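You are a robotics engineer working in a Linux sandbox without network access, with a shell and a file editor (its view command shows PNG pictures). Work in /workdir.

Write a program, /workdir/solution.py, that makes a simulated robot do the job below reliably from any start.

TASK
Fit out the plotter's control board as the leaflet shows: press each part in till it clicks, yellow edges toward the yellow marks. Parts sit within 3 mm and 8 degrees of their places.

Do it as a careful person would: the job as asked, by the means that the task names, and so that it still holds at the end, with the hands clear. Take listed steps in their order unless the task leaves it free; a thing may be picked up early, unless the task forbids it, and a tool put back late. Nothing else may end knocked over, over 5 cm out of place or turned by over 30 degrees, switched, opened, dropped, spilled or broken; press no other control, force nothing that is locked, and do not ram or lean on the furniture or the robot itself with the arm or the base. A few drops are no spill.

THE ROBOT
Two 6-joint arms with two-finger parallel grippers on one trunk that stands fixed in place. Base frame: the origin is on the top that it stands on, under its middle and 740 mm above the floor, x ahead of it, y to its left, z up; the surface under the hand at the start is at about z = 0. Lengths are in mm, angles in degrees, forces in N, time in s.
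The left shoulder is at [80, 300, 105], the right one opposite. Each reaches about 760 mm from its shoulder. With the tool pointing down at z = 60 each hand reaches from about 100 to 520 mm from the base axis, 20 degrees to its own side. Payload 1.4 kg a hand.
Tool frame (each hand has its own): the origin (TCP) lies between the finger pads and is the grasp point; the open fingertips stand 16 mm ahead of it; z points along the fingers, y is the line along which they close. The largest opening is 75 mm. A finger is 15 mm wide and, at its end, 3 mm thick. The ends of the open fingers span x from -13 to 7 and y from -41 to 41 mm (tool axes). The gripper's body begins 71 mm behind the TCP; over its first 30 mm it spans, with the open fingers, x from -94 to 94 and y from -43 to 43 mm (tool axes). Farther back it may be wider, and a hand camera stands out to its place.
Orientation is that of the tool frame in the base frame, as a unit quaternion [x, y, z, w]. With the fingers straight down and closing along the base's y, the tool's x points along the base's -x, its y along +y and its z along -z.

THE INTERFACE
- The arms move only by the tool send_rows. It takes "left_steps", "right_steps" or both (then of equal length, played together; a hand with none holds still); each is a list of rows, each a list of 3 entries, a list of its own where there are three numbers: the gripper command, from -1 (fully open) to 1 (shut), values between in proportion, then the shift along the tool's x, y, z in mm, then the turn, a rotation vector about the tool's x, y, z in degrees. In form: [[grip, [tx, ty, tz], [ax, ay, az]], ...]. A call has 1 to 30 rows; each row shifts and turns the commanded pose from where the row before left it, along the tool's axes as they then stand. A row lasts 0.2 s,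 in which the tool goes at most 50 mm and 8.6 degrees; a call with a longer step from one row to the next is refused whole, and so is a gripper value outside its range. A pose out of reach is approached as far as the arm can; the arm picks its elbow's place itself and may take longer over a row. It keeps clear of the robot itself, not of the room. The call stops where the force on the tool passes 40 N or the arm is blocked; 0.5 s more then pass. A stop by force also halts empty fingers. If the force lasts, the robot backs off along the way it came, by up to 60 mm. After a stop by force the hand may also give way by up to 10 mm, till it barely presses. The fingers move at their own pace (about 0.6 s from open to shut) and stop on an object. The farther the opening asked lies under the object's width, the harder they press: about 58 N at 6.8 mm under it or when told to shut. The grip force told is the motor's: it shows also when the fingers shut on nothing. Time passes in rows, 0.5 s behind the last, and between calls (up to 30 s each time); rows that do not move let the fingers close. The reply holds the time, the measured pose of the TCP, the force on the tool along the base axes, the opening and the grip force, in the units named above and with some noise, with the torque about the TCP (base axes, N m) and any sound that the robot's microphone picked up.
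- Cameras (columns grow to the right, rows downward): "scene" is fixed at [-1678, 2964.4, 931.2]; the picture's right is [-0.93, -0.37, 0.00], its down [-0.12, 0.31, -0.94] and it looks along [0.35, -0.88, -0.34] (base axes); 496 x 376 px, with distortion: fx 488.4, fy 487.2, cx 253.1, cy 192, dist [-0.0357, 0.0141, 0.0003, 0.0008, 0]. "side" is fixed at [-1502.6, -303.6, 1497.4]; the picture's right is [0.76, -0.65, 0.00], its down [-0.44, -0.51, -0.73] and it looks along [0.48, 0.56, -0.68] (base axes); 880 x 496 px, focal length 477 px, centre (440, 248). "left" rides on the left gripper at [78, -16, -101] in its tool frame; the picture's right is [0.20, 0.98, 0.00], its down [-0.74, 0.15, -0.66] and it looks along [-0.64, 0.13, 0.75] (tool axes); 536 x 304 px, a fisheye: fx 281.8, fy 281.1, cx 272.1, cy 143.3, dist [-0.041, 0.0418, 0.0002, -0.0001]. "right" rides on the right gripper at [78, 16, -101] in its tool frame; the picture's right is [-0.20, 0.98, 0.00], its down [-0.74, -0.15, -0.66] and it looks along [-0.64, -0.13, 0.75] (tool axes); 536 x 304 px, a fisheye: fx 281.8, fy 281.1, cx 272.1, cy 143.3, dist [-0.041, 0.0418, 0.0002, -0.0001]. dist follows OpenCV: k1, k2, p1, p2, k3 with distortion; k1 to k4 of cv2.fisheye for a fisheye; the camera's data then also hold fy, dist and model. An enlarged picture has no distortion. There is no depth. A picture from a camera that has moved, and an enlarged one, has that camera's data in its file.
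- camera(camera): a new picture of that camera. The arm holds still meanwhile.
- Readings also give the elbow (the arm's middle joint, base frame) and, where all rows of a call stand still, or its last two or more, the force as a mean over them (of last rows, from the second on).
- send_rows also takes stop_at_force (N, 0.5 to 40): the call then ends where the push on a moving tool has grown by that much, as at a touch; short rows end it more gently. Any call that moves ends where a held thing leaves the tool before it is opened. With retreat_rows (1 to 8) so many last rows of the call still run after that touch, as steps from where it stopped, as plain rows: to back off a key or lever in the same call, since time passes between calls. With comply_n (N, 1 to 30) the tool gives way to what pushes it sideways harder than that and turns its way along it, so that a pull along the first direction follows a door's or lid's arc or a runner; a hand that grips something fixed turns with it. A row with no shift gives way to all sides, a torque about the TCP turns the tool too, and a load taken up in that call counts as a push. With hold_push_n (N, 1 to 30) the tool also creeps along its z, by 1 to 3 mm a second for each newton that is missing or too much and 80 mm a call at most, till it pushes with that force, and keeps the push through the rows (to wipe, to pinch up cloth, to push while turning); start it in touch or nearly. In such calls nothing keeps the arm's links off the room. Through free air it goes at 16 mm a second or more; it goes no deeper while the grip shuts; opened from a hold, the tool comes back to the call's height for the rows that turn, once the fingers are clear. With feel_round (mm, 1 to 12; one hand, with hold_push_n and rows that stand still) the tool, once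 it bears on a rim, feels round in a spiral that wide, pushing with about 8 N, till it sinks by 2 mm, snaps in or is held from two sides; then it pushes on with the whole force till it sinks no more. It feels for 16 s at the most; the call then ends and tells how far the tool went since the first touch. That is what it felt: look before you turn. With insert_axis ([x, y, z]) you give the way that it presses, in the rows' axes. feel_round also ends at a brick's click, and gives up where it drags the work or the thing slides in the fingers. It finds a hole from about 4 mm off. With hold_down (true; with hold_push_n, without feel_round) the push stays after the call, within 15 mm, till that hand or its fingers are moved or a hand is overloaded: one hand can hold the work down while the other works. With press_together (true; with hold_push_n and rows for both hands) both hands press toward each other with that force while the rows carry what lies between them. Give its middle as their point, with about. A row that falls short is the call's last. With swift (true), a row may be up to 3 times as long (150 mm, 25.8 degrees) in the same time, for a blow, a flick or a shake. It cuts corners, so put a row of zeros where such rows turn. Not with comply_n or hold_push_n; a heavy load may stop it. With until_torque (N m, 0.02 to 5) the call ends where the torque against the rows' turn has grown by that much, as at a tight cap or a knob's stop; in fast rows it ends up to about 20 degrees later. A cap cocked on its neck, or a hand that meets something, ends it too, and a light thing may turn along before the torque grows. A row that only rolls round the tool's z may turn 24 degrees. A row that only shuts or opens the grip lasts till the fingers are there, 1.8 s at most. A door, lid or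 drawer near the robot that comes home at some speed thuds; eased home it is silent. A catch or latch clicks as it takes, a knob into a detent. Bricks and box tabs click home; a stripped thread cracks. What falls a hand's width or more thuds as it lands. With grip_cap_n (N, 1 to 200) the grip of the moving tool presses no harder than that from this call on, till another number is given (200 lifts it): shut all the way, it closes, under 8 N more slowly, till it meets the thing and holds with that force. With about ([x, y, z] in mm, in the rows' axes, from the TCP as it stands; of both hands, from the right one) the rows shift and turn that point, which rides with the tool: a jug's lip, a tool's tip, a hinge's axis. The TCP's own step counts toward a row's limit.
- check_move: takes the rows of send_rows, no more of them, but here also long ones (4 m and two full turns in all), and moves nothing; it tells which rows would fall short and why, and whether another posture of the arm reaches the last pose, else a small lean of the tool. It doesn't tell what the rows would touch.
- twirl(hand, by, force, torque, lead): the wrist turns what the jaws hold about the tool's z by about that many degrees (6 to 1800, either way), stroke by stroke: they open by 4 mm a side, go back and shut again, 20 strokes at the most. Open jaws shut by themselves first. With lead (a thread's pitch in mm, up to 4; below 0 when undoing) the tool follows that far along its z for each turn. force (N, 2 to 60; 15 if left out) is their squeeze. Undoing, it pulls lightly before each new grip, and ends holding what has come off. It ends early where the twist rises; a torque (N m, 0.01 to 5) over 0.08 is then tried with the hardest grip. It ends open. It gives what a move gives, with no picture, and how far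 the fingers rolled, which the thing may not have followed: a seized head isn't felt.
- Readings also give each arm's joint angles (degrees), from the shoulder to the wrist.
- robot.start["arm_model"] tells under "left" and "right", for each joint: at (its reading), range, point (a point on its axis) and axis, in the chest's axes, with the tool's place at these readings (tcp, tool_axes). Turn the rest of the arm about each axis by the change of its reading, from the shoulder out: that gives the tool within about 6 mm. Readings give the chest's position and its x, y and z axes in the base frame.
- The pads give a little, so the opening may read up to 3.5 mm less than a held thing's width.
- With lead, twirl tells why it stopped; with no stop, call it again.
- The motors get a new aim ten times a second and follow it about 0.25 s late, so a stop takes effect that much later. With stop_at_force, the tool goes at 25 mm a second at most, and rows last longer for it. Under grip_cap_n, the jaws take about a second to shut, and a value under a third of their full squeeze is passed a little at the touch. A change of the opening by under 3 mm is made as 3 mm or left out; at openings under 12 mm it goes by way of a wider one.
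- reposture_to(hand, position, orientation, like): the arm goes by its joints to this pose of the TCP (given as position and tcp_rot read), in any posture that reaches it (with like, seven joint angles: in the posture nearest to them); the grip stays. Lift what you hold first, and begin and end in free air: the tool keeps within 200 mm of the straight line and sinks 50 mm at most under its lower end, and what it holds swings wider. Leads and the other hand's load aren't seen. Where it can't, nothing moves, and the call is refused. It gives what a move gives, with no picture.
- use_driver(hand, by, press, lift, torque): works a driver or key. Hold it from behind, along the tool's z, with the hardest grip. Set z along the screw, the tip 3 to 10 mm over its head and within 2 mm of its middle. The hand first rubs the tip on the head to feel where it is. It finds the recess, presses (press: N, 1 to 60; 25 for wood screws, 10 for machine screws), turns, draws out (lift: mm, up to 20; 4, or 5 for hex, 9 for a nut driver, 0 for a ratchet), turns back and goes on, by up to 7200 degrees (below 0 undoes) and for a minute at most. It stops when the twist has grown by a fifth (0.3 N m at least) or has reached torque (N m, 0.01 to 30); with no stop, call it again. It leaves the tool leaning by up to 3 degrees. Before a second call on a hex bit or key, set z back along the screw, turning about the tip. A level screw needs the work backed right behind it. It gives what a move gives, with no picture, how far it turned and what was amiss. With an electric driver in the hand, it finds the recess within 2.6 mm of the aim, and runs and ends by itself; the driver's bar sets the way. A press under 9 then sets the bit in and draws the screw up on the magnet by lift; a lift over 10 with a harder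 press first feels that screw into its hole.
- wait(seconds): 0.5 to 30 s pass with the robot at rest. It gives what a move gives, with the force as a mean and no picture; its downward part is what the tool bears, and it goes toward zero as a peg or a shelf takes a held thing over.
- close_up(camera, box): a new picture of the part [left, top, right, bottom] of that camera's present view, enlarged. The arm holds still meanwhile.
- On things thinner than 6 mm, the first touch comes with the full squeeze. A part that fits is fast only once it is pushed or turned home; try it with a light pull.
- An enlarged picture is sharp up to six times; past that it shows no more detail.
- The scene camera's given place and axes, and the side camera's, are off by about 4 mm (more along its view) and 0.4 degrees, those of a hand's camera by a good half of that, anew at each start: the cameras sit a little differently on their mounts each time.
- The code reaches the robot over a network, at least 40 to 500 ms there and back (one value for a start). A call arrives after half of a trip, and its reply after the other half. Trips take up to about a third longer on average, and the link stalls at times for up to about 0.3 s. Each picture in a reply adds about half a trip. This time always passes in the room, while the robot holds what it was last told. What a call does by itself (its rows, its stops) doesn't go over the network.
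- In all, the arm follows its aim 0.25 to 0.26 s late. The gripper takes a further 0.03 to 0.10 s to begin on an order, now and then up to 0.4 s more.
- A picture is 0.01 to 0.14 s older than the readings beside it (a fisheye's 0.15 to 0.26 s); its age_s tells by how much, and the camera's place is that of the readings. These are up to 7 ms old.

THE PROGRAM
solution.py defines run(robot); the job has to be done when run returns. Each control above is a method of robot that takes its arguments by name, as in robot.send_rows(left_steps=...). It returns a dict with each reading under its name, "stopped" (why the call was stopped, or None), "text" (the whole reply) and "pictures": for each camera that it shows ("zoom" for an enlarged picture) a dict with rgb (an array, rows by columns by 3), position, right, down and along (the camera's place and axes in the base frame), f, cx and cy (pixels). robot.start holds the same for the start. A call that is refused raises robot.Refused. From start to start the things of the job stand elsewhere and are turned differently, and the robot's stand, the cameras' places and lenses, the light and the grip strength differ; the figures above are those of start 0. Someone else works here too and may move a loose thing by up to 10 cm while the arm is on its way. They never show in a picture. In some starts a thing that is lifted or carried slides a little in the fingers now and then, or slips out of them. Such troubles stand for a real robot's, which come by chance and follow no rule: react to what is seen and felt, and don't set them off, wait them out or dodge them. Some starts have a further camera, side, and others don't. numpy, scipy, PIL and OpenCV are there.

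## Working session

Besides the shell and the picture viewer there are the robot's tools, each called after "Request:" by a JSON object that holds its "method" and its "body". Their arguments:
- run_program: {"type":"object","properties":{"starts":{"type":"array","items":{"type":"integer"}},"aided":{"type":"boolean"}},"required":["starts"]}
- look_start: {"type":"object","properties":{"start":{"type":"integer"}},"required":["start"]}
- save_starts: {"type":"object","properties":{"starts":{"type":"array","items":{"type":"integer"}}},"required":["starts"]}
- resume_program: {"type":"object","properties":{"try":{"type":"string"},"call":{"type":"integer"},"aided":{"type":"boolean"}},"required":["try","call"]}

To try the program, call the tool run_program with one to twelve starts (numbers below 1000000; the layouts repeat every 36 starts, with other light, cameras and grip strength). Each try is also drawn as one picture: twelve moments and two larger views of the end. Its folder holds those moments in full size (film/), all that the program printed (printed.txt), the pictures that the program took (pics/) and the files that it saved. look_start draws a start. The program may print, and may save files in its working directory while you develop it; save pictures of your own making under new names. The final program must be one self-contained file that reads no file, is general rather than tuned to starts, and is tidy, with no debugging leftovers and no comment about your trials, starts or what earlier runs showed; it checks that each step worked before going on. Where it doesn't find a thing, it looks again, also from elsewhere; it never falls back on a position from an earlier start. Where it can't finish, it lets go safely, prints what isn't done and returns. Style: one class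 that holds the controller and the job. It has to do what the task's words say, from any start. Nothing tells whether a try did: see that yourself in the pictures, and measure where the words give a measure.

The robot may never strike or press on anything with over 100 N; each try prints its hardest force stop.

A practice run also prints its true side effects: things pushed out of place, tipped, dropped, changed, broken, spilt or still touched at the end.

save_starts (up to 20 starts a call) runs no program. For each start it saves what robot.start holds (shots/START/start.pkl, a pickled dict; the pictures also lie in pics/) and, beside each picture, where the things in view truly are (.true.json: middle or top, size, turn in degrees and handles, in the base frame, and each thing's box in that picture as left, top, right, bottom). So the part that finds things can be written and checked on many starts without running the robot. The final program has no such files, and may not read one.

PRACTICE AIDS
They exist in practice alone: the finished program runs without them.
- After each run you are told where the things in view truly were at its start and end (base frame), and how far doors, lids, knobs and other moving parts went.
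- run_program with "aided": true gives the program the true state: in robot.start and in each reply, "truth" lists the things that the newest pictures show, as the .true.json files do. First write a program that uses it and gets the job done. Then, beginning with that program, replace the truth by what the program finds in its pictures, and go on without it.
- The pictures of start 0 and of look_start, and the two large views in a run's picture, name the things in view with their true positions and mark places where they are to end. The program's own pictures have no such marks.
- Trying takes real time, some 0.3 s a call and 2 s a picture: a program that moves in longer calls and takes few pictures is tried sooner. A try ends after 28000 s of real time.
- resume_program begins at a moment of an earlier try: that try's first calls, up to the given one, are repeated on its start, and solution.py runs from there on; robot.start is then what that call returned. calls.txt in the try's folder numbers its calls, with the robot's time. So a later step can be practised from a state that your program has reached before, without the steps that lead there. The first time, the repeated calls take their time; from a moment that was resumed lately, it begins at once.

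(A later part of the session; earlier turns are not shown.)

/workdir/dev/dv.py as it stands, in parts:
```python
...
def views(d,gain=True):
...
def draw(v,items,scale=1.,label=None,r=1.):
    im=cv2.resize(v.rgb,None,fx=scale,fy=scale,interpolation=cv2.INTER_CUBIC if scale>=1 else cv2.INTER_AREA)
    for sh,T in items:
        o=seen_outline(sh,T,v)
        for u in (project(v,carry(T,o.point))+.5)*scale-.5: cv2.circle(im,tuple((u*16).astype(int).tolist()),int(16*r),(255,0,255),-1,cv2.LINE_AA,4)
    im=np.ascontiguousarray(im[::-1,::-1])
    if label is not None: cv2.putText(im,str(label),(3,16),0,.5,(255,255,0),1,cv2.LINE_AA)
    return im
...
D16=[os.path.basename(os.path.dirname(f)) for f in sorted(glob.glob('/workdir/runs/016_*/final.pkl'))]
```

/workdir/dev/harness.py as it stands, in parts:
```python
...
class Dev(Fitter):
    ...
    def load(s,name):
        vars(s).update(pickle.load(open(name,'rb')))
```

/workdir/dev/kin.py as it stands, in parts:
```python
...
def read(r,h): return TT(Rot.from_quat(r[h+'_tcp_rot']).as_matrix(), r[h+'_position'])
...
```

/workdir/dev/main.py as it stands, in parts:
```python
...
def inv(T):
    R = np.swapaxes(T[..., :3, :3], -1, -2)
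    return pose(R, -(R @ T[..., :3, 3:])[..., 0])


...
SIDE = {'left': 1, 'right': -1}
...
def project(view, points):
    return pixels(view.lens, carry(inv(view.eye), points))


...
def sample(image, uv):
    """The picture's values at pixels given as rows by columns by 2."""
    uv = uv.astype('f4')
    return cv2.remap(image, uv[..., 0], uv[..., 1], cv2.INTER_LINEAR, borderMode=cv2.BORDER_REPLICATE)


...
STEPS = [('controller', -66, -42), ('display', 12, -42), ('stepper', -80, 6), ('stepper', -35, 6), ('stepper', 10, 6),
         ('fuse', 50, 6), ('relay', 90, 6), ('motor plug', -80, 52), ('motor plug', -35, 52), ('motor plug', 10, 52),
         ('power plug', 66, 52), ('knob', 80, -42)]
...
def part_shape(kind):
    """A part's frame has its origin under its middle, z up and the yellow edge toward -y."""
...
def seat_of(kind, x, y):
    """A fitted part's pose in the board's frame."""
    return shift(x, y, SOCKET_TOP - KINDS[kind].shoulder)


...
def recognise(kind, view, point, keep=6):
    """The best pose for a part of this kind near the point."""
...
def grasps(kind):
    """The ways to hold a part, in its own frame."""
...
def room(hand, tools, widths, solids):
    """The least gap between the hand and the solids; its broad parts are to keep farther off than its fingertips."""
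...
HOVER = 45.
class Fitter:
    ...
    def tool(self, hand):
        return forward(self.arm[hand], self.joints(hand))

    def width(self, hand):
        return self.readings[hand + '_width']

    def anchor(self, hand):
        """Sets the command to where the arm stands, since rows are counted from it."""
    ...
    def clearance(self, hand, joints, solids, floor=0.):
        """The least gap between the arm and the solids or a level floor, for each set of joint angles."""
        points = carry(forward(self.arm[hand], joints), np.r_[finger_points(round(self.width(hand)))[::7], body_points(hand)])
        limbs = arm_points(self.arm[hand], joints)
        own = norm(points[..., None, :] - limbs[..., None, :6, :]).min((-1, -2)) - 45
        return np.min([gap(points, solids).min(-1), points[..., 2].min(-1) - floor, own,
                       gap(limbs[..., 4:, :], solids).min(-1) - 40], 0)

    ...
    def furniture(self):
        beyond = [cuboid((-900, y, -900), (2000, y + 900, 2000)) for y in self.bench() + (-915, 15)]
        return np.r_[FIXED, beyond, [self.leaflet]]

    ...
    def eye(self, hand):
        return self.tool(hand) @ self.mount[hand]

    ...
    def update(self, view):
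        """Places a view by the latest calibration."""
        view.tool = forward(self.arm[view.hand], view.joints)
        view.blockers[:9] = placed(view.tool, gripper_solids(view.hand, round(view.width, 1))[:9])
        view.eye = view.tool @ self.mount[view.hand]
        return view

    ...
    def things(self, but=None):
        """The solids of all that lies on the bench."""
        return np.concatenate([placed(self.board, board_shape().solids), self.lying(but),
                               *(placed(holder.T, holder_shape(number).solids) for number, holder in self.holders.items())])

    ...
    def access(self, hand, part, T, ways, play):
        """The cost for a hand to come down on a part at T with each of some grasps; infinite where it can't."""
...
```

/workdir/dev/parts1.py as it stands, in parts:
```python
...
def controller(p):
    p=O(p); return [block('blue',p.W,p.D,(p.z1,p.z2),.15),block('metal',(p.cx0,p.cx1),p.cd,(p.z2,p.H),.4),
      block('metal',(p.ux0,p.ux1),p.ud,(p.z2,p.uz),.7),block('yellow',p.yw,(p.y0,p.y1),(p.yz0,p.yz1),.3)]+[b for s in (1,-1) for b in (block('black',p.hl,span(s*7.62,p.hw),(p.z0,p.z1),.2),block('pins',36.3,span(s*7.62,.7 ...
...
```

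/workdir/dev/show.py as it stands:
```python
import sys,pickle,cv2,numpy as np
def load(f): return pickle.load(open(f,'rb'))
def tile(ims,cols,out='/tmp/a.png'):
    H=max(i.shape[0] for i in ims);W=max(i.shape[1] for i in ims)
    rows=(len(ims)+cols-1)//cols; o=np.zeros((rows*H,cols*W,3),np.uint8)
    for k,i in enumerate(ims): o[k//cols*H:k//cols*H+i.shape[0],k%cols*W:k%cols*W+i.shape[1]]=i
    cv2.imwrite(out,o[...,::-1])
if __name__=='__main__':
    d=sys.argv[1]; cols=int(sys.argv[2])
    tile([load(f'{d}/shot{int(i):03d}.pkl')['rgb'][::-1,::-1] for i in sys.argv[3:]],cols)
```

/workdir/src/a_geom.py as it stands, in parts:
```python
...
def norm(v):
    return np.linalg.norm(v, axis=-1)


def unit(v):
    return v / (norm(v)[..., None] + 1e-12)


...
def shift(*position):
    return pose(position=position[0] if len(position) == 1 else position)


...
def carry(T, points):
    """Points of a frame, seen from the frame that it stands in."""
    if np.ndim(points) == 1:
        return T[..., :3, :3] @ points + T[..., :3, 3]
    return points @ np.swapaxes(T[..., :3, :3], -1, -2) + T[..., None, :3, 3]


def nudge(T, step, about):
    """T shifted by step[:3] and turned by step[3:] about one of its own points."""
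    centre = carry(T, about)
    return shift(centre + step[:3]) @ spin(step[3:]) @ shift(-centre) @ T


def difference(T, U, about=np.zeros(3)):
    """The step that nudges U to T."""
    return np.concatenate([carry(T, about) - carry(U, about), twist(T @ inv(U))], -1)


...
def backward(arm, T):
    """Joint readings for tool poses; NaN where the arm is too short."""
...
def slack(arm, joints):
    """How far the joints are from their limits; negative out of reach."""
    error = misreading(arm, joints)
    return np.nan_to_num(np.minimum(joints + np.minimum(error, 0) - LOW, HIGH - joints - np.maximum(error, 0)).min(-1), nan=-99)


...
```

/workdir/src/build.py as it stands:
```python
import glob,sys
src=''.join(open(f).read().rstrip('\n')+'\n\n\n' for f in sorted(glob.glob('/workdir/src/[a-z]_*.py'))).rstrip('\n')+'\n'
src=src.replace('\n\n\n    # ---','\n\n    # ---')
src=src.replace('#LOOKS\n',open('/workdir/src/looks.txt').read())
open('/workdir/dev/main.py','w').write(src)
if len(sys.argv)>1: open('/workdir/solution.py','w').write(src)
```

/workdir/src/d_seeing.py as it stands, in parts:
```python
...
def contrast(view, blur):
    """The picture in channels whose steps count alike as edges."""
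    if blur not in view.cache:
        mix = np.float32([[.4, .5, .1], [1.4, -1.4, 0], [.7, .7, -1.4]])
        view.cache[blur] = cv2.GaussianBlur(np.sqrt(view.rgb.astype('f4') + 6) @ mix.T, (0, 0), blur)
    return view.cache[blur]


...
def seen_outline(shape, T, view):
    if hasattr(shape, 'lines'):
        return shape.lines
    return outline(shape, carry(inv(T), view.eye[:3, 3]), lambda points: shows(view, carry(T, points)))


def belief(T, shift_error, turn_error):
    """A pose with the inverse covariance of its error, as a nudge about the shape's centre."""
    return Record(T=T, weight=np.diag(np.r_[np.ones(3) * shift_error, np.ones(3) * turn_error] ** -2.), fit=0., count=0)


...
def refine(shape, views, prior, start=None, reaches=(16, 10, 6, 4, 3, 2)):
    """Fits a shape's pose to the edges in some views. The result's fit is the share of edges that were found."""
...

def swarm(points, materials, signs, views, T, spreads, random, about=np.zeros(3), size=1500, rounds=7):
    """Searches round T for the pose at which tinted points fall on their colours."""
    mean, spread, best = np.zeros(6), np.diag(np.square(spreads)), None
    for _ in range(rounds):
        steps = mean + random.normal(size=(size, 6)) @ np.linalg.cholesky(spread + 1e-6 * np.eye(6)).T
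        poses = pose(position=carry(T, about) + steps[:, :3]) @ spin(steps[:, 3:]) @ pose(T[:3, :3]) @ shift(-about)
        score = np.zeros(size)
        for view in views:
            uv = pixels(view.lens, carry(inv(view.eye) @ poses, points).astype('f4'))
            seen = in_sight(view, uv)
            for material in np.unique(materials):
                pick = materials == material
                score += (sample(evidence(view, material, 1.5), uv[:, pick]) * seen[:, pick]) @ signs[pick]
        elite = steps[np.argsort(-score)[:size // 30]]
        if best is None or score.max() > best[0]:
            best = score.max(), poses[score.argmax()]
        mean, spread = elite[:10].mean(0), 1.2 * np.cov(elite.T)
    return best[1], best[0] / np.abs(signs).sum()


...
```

Request:
{"method": "run_program", "body": {"starts": [3,5], "aided": true}}

```text
start 3: the program ran to its end; ended at 261 s after 132 calls; force stops 1, the hardest at 40 N; side effects: none; picture: runs/023_start3/film.png
truly, at the start (base frame, mm): controller module middle [293.0, 189.0, 9.0], turned 95.0 degrees; display module middle [349.0, -134.0, 8.0], turned -106.0 degrees; stepper driver module middle [344.0, 160.0, 11.0], turned 89.0 degrees; stepper driver module middle [437.0, 378.0, 13.0], turned 147.0 degrees; relay middle [398.0, -153.0, 8.0], turned 11.0 degrees; motor plug middle [413.0, -331.0, 7.0], turned 6.0 degrees; motor plug middle [307.0, -62.0, 21.0], turned 27.0 degrees; motor plug middle [462.0, -158.0, 7.0], turned 176.0 degrees; power plug middle [445.0, 37.0, 6.0], turned -70.0 degrees; menu knob middle [462.0, 129.0, 9.0], turned 111.0 degrees; parts holder middle [315.0, 300.0, 8.0], turned -90.0 degrees; parts holder middle [315.0, -240.0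, 8.0], turned -90.0 degrees; leaflet middle [638.0, 63.0, 133.0], turned -95.0 degrees
truly, at the end (base frame, mm): controller module middle [283.0, 96.0, 30.0], turned -90.0 degrees; display module middle [285.0, 18.0, 29.0], turned -91.0 degrees; stepper driver module middle [344.0, 160.0, 11.0], turned 89.0 degrees; stepper driver module middle [230.0, 181.0, 13.0], turned -49.0 degrees; stepper driver module middle [437.0, 378.0, 13.0], turned 147.0 degrees; relay middle [398.0, -153.0, 8.0], turned 11.0 degrees; motor plug middle [413.0, -331.0, 7.0], turned 6.0 degrees; motor plug middle [307.0, -62.0, 21.0], turned 27.0 degrees; motor plug middle [462.0, -158.0, 7.0], turned 176.0 degrees; power plug middle [445.0, 37.0, 6.0], turned -70.0 degrees; menu knob middle [462.0, 129.0, 9.0], turned 111.0 degrees; parts holder middle [315.0, 300.0, 8.0], turned -90.0 degrees; parts holder middle [315.0, -240.0, 8.0], turned -90.0 degrees

start 5: the program ran to its end; ended at 90 s after 49 calls; force stops 0; side effects: none; picture: runs/023_start5/film.png
truly, at the start (base frame, mm): controller module middle [395.0, 66.0, 19.0], turned 166.0 degrees; display module middle [188.0, -157.0, 8.0], turned 156.0 degrees; stepper driver module middle [454.0, -83.0, 13.0], turned 42.0 degrees; stepper driver module middle [488.0, -67.0, 13.0], turned -80.0 degrees; purple fuse middle [487.0, -93.0, 2.0], turned 160.0 degrees; relay middle [426.0, -236.0, 8.0], turned -165.0 degrees; motor plug middle [348.0, -316.0, 7.0], turned -133.0 degrees; motor plug middle [353.0, -168.0, 21.0], turned -120.0 degrees; motor plug middle [310.0, -592.0, 7.0], turned 154.0 degrees; power plug middle [496.0, -265.0, 6.0], turned 42.0 degrees; menu knob middle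 [491.0, -413.0, 9.0], turned 157.0 degrees; parts holder middle [315.0, -440.0, 8.0], turned -90.0 degrees; parts holder middle [377.0, 128.0, 8.0], turned -61.0 degrees; leaflet middle [638.0, -139.0, 133.0], turned -85.0 degrees
truly, at the end (base frame, mm): controller module middle [395.0, 66.0, 19.0], turned 166.0 degrees; display module middle [188.0, -157.0, 8.0], turned 156.0 degrees; stepper driver module middle [454.0, -83.0, 13.0], turned 42.0 degrees; stepper driver module middle [136.0, -8.0, 13.0], turned -40.0 degrees; stepper driver module middle [488.0, -67.0, 13.0], turned -80.0 degrees; purple fuse middle [487.0, -93.0, 2.0], turned 160.0 degrees; relay middle [426.0, -236.0, 8.0], turned -165.0 degrees; motor plug middle [348.0, -316.0, 7.0], turned -133.0 degrees; motor plug middle [353.0, -168.0, 21.0], turned -120.0 degrees; motor plug middle [310.0, -592.0, 7.0], turned 154.0 degrees; power plug middle [496.0, -265.0, 6.0], turned 42.0 degrees; menu knob middle [491.0, -413.0, 9.0], turned 157.0 degrees; parts holder middle [315.0, -440.0, 8.0], turned -90.0 degrees; parts holder middle [377.0, 128.0, 8.0], turned -61.0 degrees; leaflet middle [638.0, -139.0, 133.0], turned -85.0 degrees
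```

```bash
cd /workdir; grep -v 'board left\|board right' runs/023_start3/log.txt | cut -c1-330 | tail -n +5
```

```text
[66/52/10 c43 v14] grasp 10.98383202886792 97 11.5 [-0.97  0.   -0.26  5.34  0.    1.    0.    0.    0.26  0.   -0.97 29.05]
[81/61/10 c54 v16] width 10.6 58.9
[81/62/10 c55 v17] inspect 0.77 [ 2.49  0.04  0.17 -0.28  0.81 -0.7 ] vs plan [ 2.27 -0.01  1.4  -0.59  0.73 -0.79]
[94/71/11 c62 v18] board 0.85 [-0.82  0.88  0.42  0.3  -0.02  0.1 ] err [ 1.65 -1.57 19.55 -0.55  0.01 -0.01]
[99/76/11 c68 v19] board 0.87 [-0.64 -1.03 -0.09  0.01 -0.03 -0.17] err [ 0.66  0.52 12.91 -0.25  0.04  0.16]
[99/77/11 c69 v20] inspect 0.79 [-0.11  0.05  0.22 -0.54 -1.13  0.4 ]
[102/78/11 c71 v20] above [-0.12  0.   11.28  0.07  0.07  0.12] F [-0.1, 1.6, 0.2] 10.6
[102/91/11 c72 v20]   >> the left tool went since the first touch: [0.3, 0.0, -2.5]
[120/91/11 c72 v20] felt 12 [ 3.59  0.59  3.52  0.64 -0.25 -0.42] F [-3.5, 0.8, 8.4] 10.6
[120/99/11 c73 v20]   >> the left tool went since the first touch: [-0.1, 0.3, -2.4] | heard: snap | stopped in row 5 (left hand): it sank and bears again, or is held from two sides; the commanded pose is now the measured one
[132/99/11 c73 v20] felt 20 [ 2.53  1.68  2.73  0.56 -0.36 -0.27] F [0.6, -0.9, 2.6] 10.6
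[132/113/11 c74 v20]   >> the left tool went since the first touch: [0.1, -0.1, -0.4]
[149/113/11 c74 v20] felt 30 [ 2.83 -0.37  0.84  0.81 -0.55 -0.63] F [1.0, -3.6, 11.6] 10.6
[150/114/11 c75 v20] rest [ 2.92 -0.17  0.75  0.81 -0.57 -0.47] F [1.3, -3.5, 11.3] 10.6
[150/115/11 c76 v21] inspect 0.78 [ 0.11 -0.08 -0.4  -0.36 -0.14 -0.85]
[154/117/11 c78 v21] cmd-q [ 0.23 -2.33 -2.89  4.57  0.5  -0.16]
[155/118/11 c80 v22] after 0.58 [ 1.53 -0.56 -3.62 -3.1  -2.57  0.86]
[155/119/11 c81 v23] [{'name': 'controller module', 'centre': [283.0, 96.0, 30.0], 'size': [44.0, 18.0, 18.0], 'yaw': -90.0, 'tilt': 1, 'foot_top_z': [21.0, 39.0]}]
[161/124/13 c84 v24] display fit 0.80 [ 349.41 -130.32    8.38] [ 349. -134.    8.] up [ 0. -0.  1.] low 0.1
[166/127/13 c86 v25] display fit 0.84 [ 350.77 -130.37    8.59] [ 349. -134.    8.] up [ 0. -0.  1.] low 0.3
[166/128/14 c86 v25] grasp 12.622109586316585 64 35.650001525878906 [ 0.   -1.    0.    0.   -1.   -0.   -0.   -3.17  0.   -0.   -1.   27.  ]
[180/136/14 c98 v27] width 34.9 58.7
[180/137/14 c99 v28] inspect 0.76 [-0.6   0.28 -0.31 -0.48 -0.32  0.57] vs plan [ 0.65  0.27 -0.51 -0.54 -0.13  0.17]
[188/144/14 c107 v29] board 0.73 [ 0.93 -1.33 -0.18  0.19  0.03 -0.32] err [-0.94  0.51 20.82 -0.17 -0.09  0.12]
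[194/148/15 c113 v30] board 0.72 [-1.07  0.51  0.06  0.01  0.05  0.11] err [ 0.72  0.13 10.14 -0.07  0.1   0.01]
[194/150/15 c114 v31] inspect 0.77 [ 0.12  0.05 -0.18 -0.34 -0.16 -0.18]
[200/154/15 c119 v31] above [ 0.93  0.61 12.18 -0.06 -0.3  -0.15] F [-0.8, -1.7, -0.4] 34.9
[200/167/15 c120 v31]   >> the right tool went since the first touch: [0.2, -0.2, -2.5]
[218/167/15 c120 v31] felt 12 [ 0.48  1.78  3.56 -1.21  0.12  0.18] F [1.3, -1.4, 11.9] 34.9
[218/180/15 c121 v31]   >> the right tool went since the first touch: [0.1, -0.2, -3.3] | heard: snap | stopped in row 5 (right hand): it sank and bears again, or is held from two sides; the commanded pose is now the measured one
[235/180/15 c121 v31] felt 20 [ 0.48 -0.03  0.99 -1.1   0.34 -0.4 ] F [-0.8, -1.1, 0.0] 34.9
[235/194/15 c122 v31]   >> the right tool went since the first touch: [-0.1, -0.1, -0.5]
[252/194/15 c122 v31] felt 30 [ 0.02  1.28 -0.35 -1.32  0.23 -0.4 ] F [-0.2, -6.0, 8.9] 34.9
[253/195/15 c123 v31] rest [ 0.02  1.28 -0.35 -1.32  0.23 -0.4 ] F [0.3, -5.7, 9.0] 34.9
[253/196/15 c124 v32] inspect 0.73 [-0.03 -0.01 -0.01  0.06  0.11  0.  ]
[253/197/15 c125 v32]   >> stopped in row 1 (right hand): the force on the tool passed its limit at 40 N (the readings are from after the stop); the commanded pose is now the measured one
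[256/198/15 c127 v32] cmd-q [-0.02 -0.19 -1.06  1.24  0.01 -0.37]
[257/199/15 c129 v33] after 0.32 [ -1.31   0.32 -11.28  -2.67   1.19  -0.88]
[257/200/15 c130 v34] [{'name': 'display module', 'centre': [285.0, 18.0, 29.0], 'size': [38.0, 29.0, 16.0], 'yaw': -91.0, 'tilt': 0, 'foot_top_z': [21.0, 37.0]}]
```

```bash
cd /workdir
cat > /tmp/t.py <<'E'
import sys; sys.path.insert(0,'/workdir/dev')
from dv import *
ims=[]
for d,ids in (('023_start3',(12,13,14,16,21)),('023_start5',(12,13))):
  st=load(f'/workdir/runs/{d}/controller.pkl'); p=st['parts'][0]
  for i in ids:
    v=load(f'/workdir/runs/{d}/view{i:03d}.pkl')
    r=recognise('controller',v,v.target); print(i,r.fit,r.colour)
    ims.append(draw(v,[(part_shape('controller'),r.T)],.9,i,.8))
tile(ims,4)
E
python3 /tmp/t.py
```

```text
12 0.7619290770504911 0.8180984
13 0.5623209693563119 0.68067867
14 0.45606247894912183 0.033494502
16 0.43870543357815756 0.08078617
21 0.65223987958226 0.70382875
12 0.6551677903489177 0.5468887
13 0.525907941212007 0.42031667
```

View /tmp/a.png

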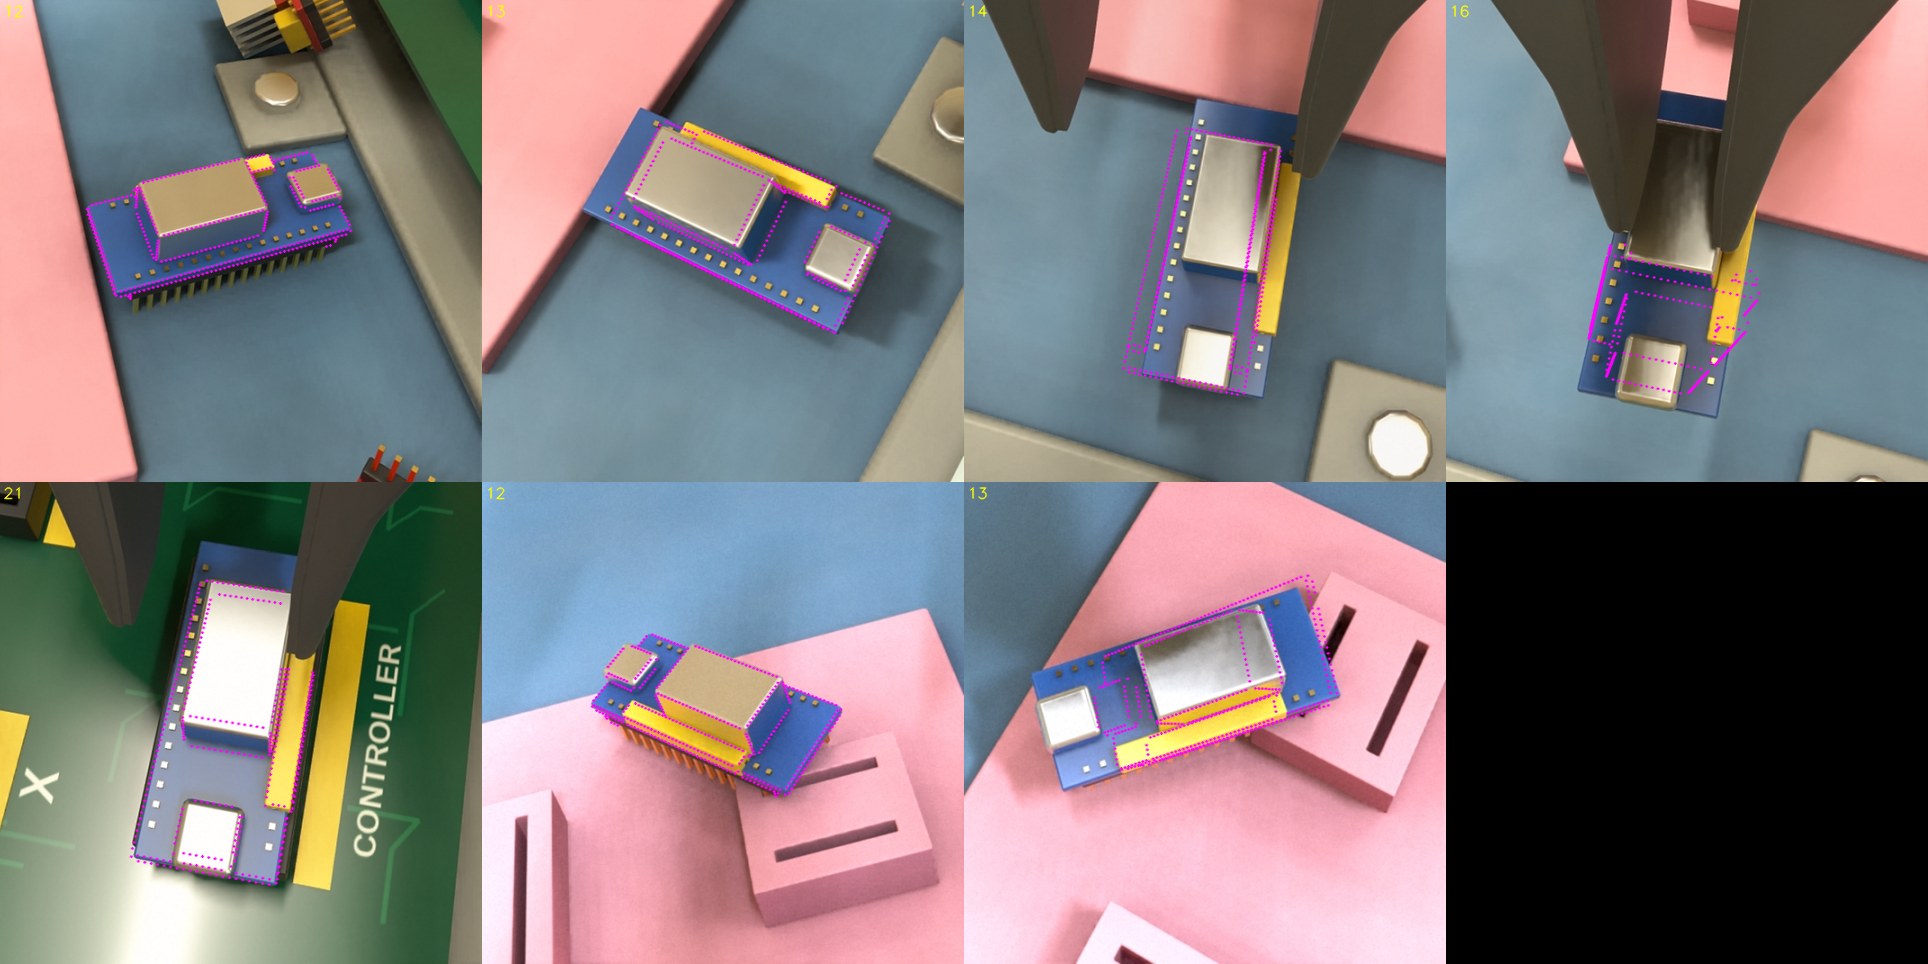

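```bash
cd /workdir; cat dev/label.py dev/bundle.py dev/parts1.py | cut -c1-220; python3 - <<'E'
import sys; sys.path.insert(0,'/workdir/dev')
from dv import *
L=load('/workdir/dev/labels2.pkl'); print(type(L),len(L)); x=L[0] if isinstance(L,list) else list(L.items())[0]; print(x)
E
```

```text
from parts1 import *
out=[]; old=load('labels.pkl')
for d in sorted(glob.glob('/workdir/runs/016_*')):
    e=[x['err'] for x in old if x['d']==d and x['r'].score>.8]
    for v in views(os.path.basename(d)):
        if v.tag in('far','near'):
            k=NAME[v.thing['name']]; p=np.array(v.thing['centre']); t=time.time()
            r=max((recognise(k,v,p+np.median(e,0)*(1,1,0)+o,4) for o in ([5,0,0],[-3,5,0],[-3,-5,0])),key=lambda r:r.score)
            sh=part_shape(k); c=carry(r.T,sh.centre)
            out.append(dict(d=d,n=v.n,k=k,r=r,tag=v.tag,err=c-p,t=v.thing,dt=time.time()-t))
pickle.dump(out,open('labels.pkl','wb'))
for k in PARTS:
    o=[x for x in out if x['k']==k]; print(k); print(' fit',np.array([x['r'].fit for x in o])); print(' col',np.array([x['r'].colour for x in o]))
from parts1 import *
def bundle(make,P,free,obs,reaches,step=.8,sig=1.5):
    """obs: list of dict(v=view,T=pose); fits poses and the parameters"""
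    P=dict(P); P0=dict(P)
    for reach in reaches:
        sh=make_shape(make(P),step); dl=[]
        for k in free:
            b=make({**P,k:P[k]+.01}); e=np.array([x[1] for x in b],float); dl.append(((e[...,0]-sh.low)/.01,(e[...,1]-sh.high)/.01))
        H=np.eye(len(free))/sig**2; g=np.array([P0[k]-P[k] for k in free])/sig**2; keep=[]
        for o in obs:
            v,T=o['v'],o['T']; L=seen_outline(sh,T,v)
            if len(L.index)<20: continue
            pts=carry(T,L.point); off,st,rate_=find_edges(v,pts,L.tangent@T[:3,:3].T,reach)
            J=np.c_[rate_,np.radians(np.cross(pts-carry(T,sh.centre),rate_))]
            b=sh.edges.block[L.index]; fr=np.clip((L.point-sh.low[b])/(sh.high[b]-sh.low[b]+1e-9),0,1); fr=np.where(fr<.04,0,np.where(fr>.96,1,fr))
            K=np.stack([((lo[b]*(1-fr)+hi[b]*fr)*(rate_@T[:3,:3])).sum(1) for lo,hi in dl],1)
            w=st*np.where(L.inner==L.outer,.4,1)/(1+(off/(.5*reach))**2)**2/reach**2
            A=(J.T*w)@J+np.diag([1e-2]*3+[1e-3]*3); B=(J.T*w)@K; a=(J.T*w)@off
            if 'prior' in o: A=A+o['prior'].weight; a=a+o['prior'].weight@difference(o['prior'].T,T,sh.centre)
            Ai=np.linalg.inv(A)
            H+=(K.T*w)@K-B.T@Ai@B; g+=(K.T*w)@off-B.T@Ai@a; keep.append((o,Ai,B,a)); o['fit']=np.mean(st*np.exp(-.5*(off/1.5)**2))
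        d=np.linalg.solve(H,g)
        for k,x in zip(free,d): P[k]+=x
        for o,Ai,B,a in keep: o['T']=nudge(o['T'],Ai@(a-B@d),sh.centre)
    return P,np.sqrt(np.diag(np.linalg.inv(H)))
def level(T):
    k=np.abs(T[2,:3]).argmax(); a=T[:3,k]*np.sign(T[2,k]); c=np.cross(a,Z); return pose(spin(unit(c)*np.degrees(np.arcsin(norm(c))))[:3,:3]@T[:3,:3],T[:3,3])
def load16(x):
    v=load(f"{x['d']}/view{x['n']:03d}.pkl"); return v
if __name__=='__main__':
    L=load('labels.pkl'); PP={k:PARTS[k][1] for k in PARTS}
    for k in sys.argv[1:] or PARTS:
        make,P,fixed=PARTS[k]; sh=part_shape(k); obs=[]
        for x in L:
            if x['k']!=k: continue
            v=load16(x); T=x['r'].T; t=x['t']; o=dict(v=v,T=T,x=x)
            if t['tilt'] in (0,90,180): o['prior']=belief(level(T),50,np.array([.4,.4,50]))
            if x['r'].fit>.55 and x['r'].colour>-.3 and ('prior' not in o or norm(twist(level(T)@inv(T)))<6): obs.append(o)
        free=[p for p in P if p not in fixed.split()]
        P,sd=bundle(make,P,free,obs,(6,6,4,4,3,3,2,2,2),sig=.6); PP[k]=P
        print(k,len(obs),' '.join(f'{p}={P[p]:.2f}'+('?' if s>.25 else '') for p,s in zip(free,sd))); sh=make_shape(make(P),.8)
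        print('  fit',np.array([o.get('fit',0) for o in obs]))
        print('  z err',np.array([carry(o['T'],sh.centre)[2]+6-o['x']['t']['centre'][2] for o in obs]).round(1))
        for o in obs: o['x']['r'].T=o['T']; o['x']['r'].fit=o['fit']
    pickle.dump(PP,open('P.pkl','wb')); pickle.dump(L,open('labels2.pkl','wb'))
    part_shape.cache_clear(); ims=[]
    for k in PARTS: PARTS[k][1].update(PP[k])
    for k in ('controller','display'): ims+=[draw(load16(x),[(part_shape(k),x['r'].T)],.7,r=.6) for x in L if x['k']==k and x['tag']=='near'][:4]
    tile(ims,4)
from dv import *
def O(p): return Record(**p)
def controller(p):
    p=O(p); return [block('blue',p.W,p.D,(p.z1,p.z2),.15),block('metal',(p.cx0,p.cx1),p.cd,(p.z2,p.H),.4),
      block('metal',(p.ux0,p.ux1),p.ud,(p.z2,p.uz),.7),block('yellow',p.yw,(p.y0,p.y1),(p.yz0,p.yz1),.3)]+[b for s in (1,-1) for b in (block('black',p.hl,span(s*7.62,p.hw),(p.z0,p.z1),.2),block('pins',36.3,span(s*7.62,.7
def display(p):
    p=O(p); return [block('white',p.W,p.D,(p.z1,p.z2),.15),block('white',p.bw,p.bd,(p.z2,p.H),.4),block('black',p.sw,p.sd,(p.H,p.H+.02)),
      block('yellow',p.yw,(p.y0,p.y1),(p.yz0,p.yz1),.3)]+[b for s in (1,-1) for b in (block('black',20.3,span(s*12.5,2.5),(p.z0,p.z1),.2),block('pins',18.5,span(s*12.5,.7),(0,p.z0)))]
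def stepper(p):
    p=O(p); return [block('red',p.W,p.D,(p.z1,p.z2),.15),block('metal',p.kw,(p.k0,p.k1),(p.kz,p.H)),block('red',p.kw,(p.k0,p.k1),(p.z2,p.kz)),
      block('yellow',p.yw,(p.y0,p.y1),(p.yz0,p.yz1),.3)]+[b for s in (1,-1) for b in (block('black',span(s*6.35,p.hw),p.hl,(p.z0,p.z1),.2),block('pins',span(s*6.35,.7),18.5,(0,p.z0)))]
def fuse(p):
    p=O(p); return [block('purple',p.W,p.D,(p.z0,p.z1),.3),block('purple',p.cw,p.cd,(p.z1,p.H),.3)]+[block('metal',span(s*p.s,p.bw),.7,(0,p.z0)) for s in (1,-1)]
def relay(p):
    p=O(p); return [block('grey',p.W,p.D,(p.z0,p.H),.7),block('yellow',p.yw,(p.y0,p.y1),(p.yz0,p.yz1),.2)]+[block('metal',p.bw,span(s*p.s,.8),(0,p.z0)) for s in (1,-1)]
def plug(col,ways):
  def f(p):
    p=O(p); return [block(col,p.W,p.D,(p.z0,p.H),.6),block(col,p.nw,p.nd,(0,p.z0+1),.3),block('yellow',p.yw,(p.y0,p.y1),(p.yz0,p.yz1),.2)]+[block('black',span(s*p.hs,p.hw),span(p.hy,p.hd),(p.H+.1,p.H+.12)) for s in ways]
  return f
def knob(p):
    p=O(p); return [block('black',p.W,p.W,(0,p.H),.4,2)]
PARTS=dict(
 controller=(controller,dict(W=44,D=18,z0=6,z1=8.5,z2=10.1,cx0=-16,cx1=4,cd=12,H=18,ux0=14.5,ux1=22,ud=7.5,uz=13.2,yw=26,y0=-9.3,y1=-6.5,yz0=9.5,yz1=12.5,hl=38.1,hw=2.5),'D z1'),
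 display=(display,dict(W=38,D=29,z0=6,z1=8.5,z2=10.1,bw=35.3,bd=19.7,H=16.4,sw=30.7,sd=14.8,yw=23.5,y0=-14.7,y1=-10.5,yz0=9.5,yz1=12.5),'W z1 z0'),
 stepper=(stepper,dict(W=15.24,D=20.32,z0=6,z1=8.5,z2=10.1,kw=11,k0=-5.5,k1=6.5,kz=13.5,H=25,yw=9,y0=-10.3,y1=-6.7,yz0=10.1,yz1=15,hl=20.3,hw=2.54),'z1 D'),
 fuse=(fuse,dict(W=18.2,D=4.2,z0=7.2,z1=17.7,cw=19.1,cd=5.2,H=19.7,s=4.6,bw=5.2),'s'),
 relay=(relay,dict(W=15.5,D=22,z0=7.5,H=32,yw=14,y0=-11.3,y1=-6.3,yz0=26.5,yz1=32.2,bw=6,s=6.5),'s H'),
 motor=(plug('green',(-1.5,-.5,.5,1.5)),dict(W=22,D=12.7,z0=8,H=23.8,nw=19.7,nd=6.6,yw=20.3,y0=-6.6,y1=-2.7,yz0=19.7,yz1=24,hs=5,hw=3.3,hd=4,hy=2,sr=3.4,sz=14.6),'W'),
 power=(plug('orange',(-.5,.5)),dict(W=12.5,D=12.7,z0=8,H=23.8,nw=10.1,nd=6.6,yw=11,y0=-6.6,y1=-2.7,yz0=19.7,yz1=24,hs=5.4,hw=3.3,hd=4,hy=2,sr=3.4,sz=14.6),'H'),
 knob=(knob,dict(W=19,H=18),'W'))
NAME={'controller module':'controller','display module':'display','stepper driver module':'stepper','purple fuse':'fuse','relay':'relay','motor plug':'motor','power plug':'power','menu knob':'knob'}
if os.path.exists('/workdir/dev/P.pkl'):
    for k,P in load('/workdir/dev/P.pkl').items(): PARTS[k][1].update(P)
import main
main.part_shape=part_shape=lru_cache(None)(lambda k:make_shape(PARTS[k][0](PARTS[k][1]),.8))
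<class 'list'> 121
{'d': '/workdir/runs/016_start11', 'n': 15, 'k': 'controller', 'r': namespace(T=array([[  0.91,  -0.42,  -0.  , 364.28],
       [  0.42,   0.91,  -0.  , 212.05],
       [  0.  ,  -0.  ,   1.  ,   1.82],
       [  0.  ,   0.  ,   0.  ,   1.  ]]), weight=array([[ 285.22, -263.19,  119.82,   20.65,   -4.02,   -5.32],
       [-263.19,  761.22, -135.85,  -38.72,  -16.58,   26.67],
       [ 119.82, -135.85,   52.97,    9.86,   -1.58,   -4.07],
       [  20.65,  -38.72,    9.86,   15.68,    0.41,   -3.72],
       [  -4.02,  -16.58,   -1.58,    0.41,   13.85,    2.97],
       [  -5.32,   26.67,   -4.07,   -3.72,    2.97,   34.61]]), fit=0.4066898344220087, count=416, colour=np.float32(0.25199178), share=np.float64(1.0), yellow=np.float64(27.196844101062137), score=np.float64(0.5643754171384786)), 'tag': 'far', 'err': array([-9.18,  5.79, -2.9 ]), 't': {'name': 'controller module', 'centre': [376.0, 207.0, 14.0], 'size': [44.0, 18.0, 18.0], 'yaw': 25.0, 'tilt': 0, 'foot_top_z': [5.0, 23.0]}, 'dt': 2.628668785095215}
```

```bash
cd /workdir; python3 - <<'E'
s=open('src/d_seeing.py').read()
a=s.index("def swarm(")
s=s[:a]+'''def edge_field(view, blur):
    """The edges at each pixel, as the cosine and sine of twice the angle across them."""
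    if 'edges' not in view.cache:
        dx, dy = (cv2.Sobel(contrast(view, 1.), -1, *order) / 8 for order in ((1, 0), (0, 1)))
        view.cache['edges'] = np.dstack([dx * dx - dy * dy, 2 * dx * dy]).reshape(*dx.shape[:2], 2, 3).sum(3)
        view.cache['edges'] /= (dx * dx + dy * dy).sum(2, keepdims=True) + .04
    return cv2.GaussianBlur(view.cache['edges'], (0, 0), blur)


def hunt(shape, view, prior, size=1500, keep=3):
    """Like refine, for a pose that may be so far off that the nearest edges are the wrong ones."""
    lines, random = seen_outline(shape, prior.T, view), np.random.default_rng(0)
    if len(lines.index) < 20:
        return refine(shape, [view], prior)
    pick = random.permutation(len(lines.index))[:220]
    points, tangents = carry(prior.T, lines.point[pick]), lines.tangent[pick] @ prior.T[:3, :3].T
    uv = project(view, points)
    rate = np.stack([project(view, carry(nudge(prior.T, .1 * step, shape.centre), lines.point[pick])) - uv for step in np.eye(6)]) / .1
    along = unit(project(view, points + .1 * tangents) - uv)
    trust = np.where(lines.inner == lines.outer, .4, 1)[pick]
    wanted = np.c_[along[:, 1] ** 2 - along[:, 0] ** 2, -2 * along.prod(1)] * (trust / trust.sum())[:, None]
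    across = (rate * along[:, ::-1] * (-1, 1)).sum(2)
    metric = across @ across.T / len(pick)
    steps = random.normal(size=(2 * size, 6)) @ np.linalg.cholesky(np.linalg.inv(prior.weight)).T
    for blur in (6, 5, 4, 3, 2.2, 1.5):
        field = sample(edge_field(view, blur), uv.astype('f4') + np.tensordot(steps.astype('f4'), rate.astype('f4'), 1))
        score = field.reshape(len(steps), -1) @ wanted.ravel() - .004 * (steps @ prior.weight * steps).sum(1)
        best = []
        for step in steps[np.argsort(-score)[:200]]:
            if len(best) < 10 and all((step - other) @ metric @ (step - other) > 20 for other in best):
                best.append(step)
        noise = random.normal(size=(size, 6)) @ np.linalg.cholesky(np.linalg.inv(8 * metric / blur ** 2 + prior.weight)).T
        steps = np.r_[best, np.array(best)[(len(best) * random.random(size) ** 1.5).astype(int)] + noise]
    return max((refine(shape, [view], prior, nudge(prior.T, step, shape.centre), (5, 3, 2, 2)) for step in best[:keep]),
               key=lambda found: found.fit)


'''+s[a:]
open('src/d_seeing.py','w').write(s)
E
python3 src/build.py; cat > dev/t10.py <<'E'
from dv import *
KN={'motor':'motor plug','power':'power plug'}
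L=load('/workdir/dev/labels2.pkl'); rng=np.random.default_rng(1); res={}
for x in L:
    if x['r'].fit<.6 or x['tag']!='near': continue
    k=KN.get(x['k'],x['k']); sh=part_shape(k); v=load(f"{x['d']}/view{x['n']:03d}.pkl"); 
    if not hasattr(v,'gain'): v.gain=np.ones(3)
    ref=refine(sh,[v],belief(x['r'].T,3,5),reaches=(3,2,2))
    for n in range(3):
        T=nudge(ref.T,rng.normal(size=6)*[2.5,2.5,2.5,3,3,3],sh.centre); p=belief(T,3,4)
        for name,fn in (('refine',lambda:refine(sh,[v],p,reaches=(24,16,10,6,4,3,2))),('hunt',lambda:hunt(sh,v,p))):
            v.cache.clear(); t=time.time(); r=fn(); d=difference(r.T,ref.T,sh.centre)
            res.setdefault((k,name),[]).append((norm(d[:3])<1 and (norm(d[3:])<2 or k=='knob'),r.fit>ref.fit-.03,time.time()-t))
for k,r in sorted(res.items()): print(k,len(r),np.mean(r,0))
E
python3 dev/t10.py
```

```text
('controller', 'hunt') 9 [1.  1.  0.1]
('controller', 'refine') 9 [0.22 0.22 0.05]
('display', 'hunt') 15 [1.   1.   0.11]
('display', 'refine') 15 [0.47 0.47 0.06]
('knob', 'hunt') 9 [1.   0.78 0.08]
('knob', 'refine') 9 [0.33 0.33 0.02]
('motor plug', 'hunt') 39 [0.79 0.92 0.1 ]
('motor plug', 'refine') 39 [0.36 0.46 0.04]
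('power plug', 'hunt') 6 [0.17 0.67 0.09]
('power plug', 'refine') 6 [0.33 0.67 0.03]
('relay', 'hunt') 3 [1.   1.   0.11]
('relay', 'refine') 3 [0.67 0.67 0.04]
('stepper', 'hunt') 33 [0.58 0.85 0.09]
('stepper', 'refine') 33 [0.15 0.24 0.04]
```

```bash
cd /workdir; cat >> dev/dv.py <<'E'
def restore(d,name):
    st=load(f'/workdir/runs/{d}/start.pkl'); f=Fitter(Record(start=st)); vars(f).update(load(f'/workdir/runs/{d}/{name}')); return f
E
cat > /tmp/t.py <<'E'
import sys; sys.path.insert(0,'/workdir/dev')
from dv import *
f=restore('023_start5','display.pkl')
for part,h,(kind,x,y) in zip(f.parts,SIDE,STEPS):
    ways=grasps(kind)
    for T in (part.T,f.board@seat_of(kind,x,y)):
        t=time.time(); c=f.access(h,part,T,ways,7); print(kind,T[:3,3],np.isfinite(c).sum(),'%.2fs'%(time.time()-t))
        arm,tools=f.arm[h],T@ways.tool
        k = np.nonzero((tools[:, 2, 2] < -.6) & (np.abs(tools[:, 2, 1]) < .5))[0]
        joints = backward(arm, np.array([tools[k], shift(0, 0, HOVER) @ tools[k]])); reach=slack(arm,joints).min(0); n=len(k); k=k[reach>1.5]
        print('  ',n,len(k),(room(h,tools[k],ways.width[k]+7,f.things(part))>.3).sum(),(f.clearance(h,joints[0,reach>1.5],f.furniture(),-99)>8).sum())
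    a=f.access(h,part,part.T,ways,7); b=f.access(h,part,f.board@seat_of(kind,x,y),ways,6)
    for c in (a,b): print(np.unique(ways.tool[np.isfinite(c)][:,:3,1:3].reshape(-1,6).round(1),axis=0).tolist())
E
python3 /tmp/t.py
```

```text
controller [396.15  70.14  11.73] 43 0.06s
   680 282 250 43
controller [ 284.35 -104.45   19.7 ] 105 0.02s
   680 172 105 172
[[-1.0, 0.0, -0.0, -0.3, -0.0, -1.0], [-1.0, 0.0, -0.0, -0.0, -0.0, -1.0], [-0.0, -0.7, -1.0, 0.0, -0.0, -0.7], [-0.0, -0.5, -1.0, 0.0, -0.0, -0.9]]
[[-1.0, 0.0, -0.0, 0.3, -0.0, -1.0], [-1.0, 0.0, -0.0, 0.5, -0.0, -0.9], [-1.0, 0.0, -0.0, 0.7, -0.0, -0.7], [0.0, 0.3, 1.0, 0.0, 0.0, -1.0], [0.0, 0.5, 1.0, 0.0, 0.0, -0.9], [0.0, 0.7, 1.0, 0.0, 0.0, -0.7], [1.0, 0.0, 0.0, -0.0, 0.0, -1.0], [1.0, 0.0, 0.0, 0.3, 0.0, -1.0], [1.0, 0.0, 0.0, 0.5, 0.0, -0.9]]
display [ 187.44 -156.49    1.62] 240 0.08s
   805 543 280 413
display [ 284.35 -182.45   19.7 ] 317 0.06s
   805 467 317 467
[[-0.0, -0.5, -1.0, 0.0, -0.0, -0.9], [0.0, -0.5, 1.0, 0.0, 0.0, -0.9], [-0.0, -0.3, -1.0, 0.0, -0.0, -1.0], [0.0, -0.3, 1.0, 0.0, 0.0, -1.0], [-0.0, 0.0, -1.0, 0.0, -0.0, -1.0], [0.0, 0.0, 1.0, 0.0, 0.0, -1.0], [-0.0, 0.3, -1.0, 0.0, -0.0, -1.0], [0.0, 0.3, 1.0, 0.0, 0.0, -1.0], [1.0, 0.0, 0.0, -0.0, 0.0, -1.0], [1.0, 0.0, 0.0, 0.3, 0.0, -1.0]]
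[[-1.0, 0.0, -0.0, -0.3, -0.0, -1.0], [-1.0, 0.0, -0.0, -0.0, -0.0, -1.0], [-1.0, 0.0, -0.0, 0.3, -0.0, -1.0], [-1.0, 0.0, -0.0, 0.5, -0.0, -0.9], [-1.0, 0.0, -0.0, 0.7, -0.0, -0.7], [-0.0, -0.7, -1.0, 0.0, -0.0, -0.7], [0.0, -0.7, 1.0, 0.0, 0.0, -0.7], [-0.0, -0.5, -1.0, 0.0, -0.0, -0.9], [0.0, -0.5, 1.0, 0.0, 0.0, -0.9], [-0.0, -0.3, -1.0, 0.0, -0.0, -1.0], [0.0, -0.3, 1.0, 0.0, 0.0, -1.0], [-0.0, 0.0, -1.0, 0.0, -0.0, -1.0], [0.0, 0.0, 1.0, 0.0, 0.0, -1.0], [-0.0, 0.3, -1.0, 0.0, -0.0, -1.0], [-0.0, 0.5, -1.0, 0.0, -0.0, -0.9]]
```

```bash
cd /workdir; python3 - <<'E'
import sys; sys.path.insert(0,'/workdir/dev')
from dv import *
for d in D16:
    V=views(d); fin=load(f'/workdir/runs/{d}/final.pkl')
    print(d,[v.n for v in V if v.tag=='survey'],fin[0][:2,3],len(fin[3]),[ (t['centre'],t['yaw']) for t in fin[3] if t['name']=='leaflet'])
V=views(D16[1]); tile([draw(v,[],.9,v.n) for v in V if v.tag=='survey' or (v.lens.bend is not None)][:12],3)
print(vars(V[8]).keys())
E
```

```text
016_start11 [10, 11, 12, 13, 24, 25, 26, 27] [321.47  33.34] 15 [([656.0, 10.0, 133.0], -88.0)]
016_start12 [10, 11, 12, 13, 24, 25, 26] [330.66 144.52] 15 [([651.0, 119.0, 133.0], -94.0)]
016_start13 [10, 11, 12, 13, 24, 25, 26, 27] [271.62  81.17] 15 [([590.0, -18.0, 133.0], -95.0)]
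016_start14 [10, 11, 12, 13, 22, 23, 24, 25] [330.66 -72.61] 15 [([607.0, -142.0, 133.0], -87.0)]
016_start15 [10, 11, 12, 22, 23, 24, 25] [328.72 140.09] 15 [([621.0, 81.0, 133.0], -102.0)]
016_start17 [10, 11, 12, 13, 27, 28, 29, 30] [317.64 -13.11] 15 [([639.0, -115.0, 133.0], -85.0)]
016_start18 [10, 11, 12, 13, 22, 23, 24, 25] [321.03 -72.25] 15 [([647.0, -195.0, 133.0], -94.0)]
dict_keys(['hand', 'rgb', 'lens', 'reading', 'tool', 'eye', 'width', 'gain', 'cache', 'blockers', 'n', 'tag', 'target', 'offset', 'mount', 'given', 'thing'])
```

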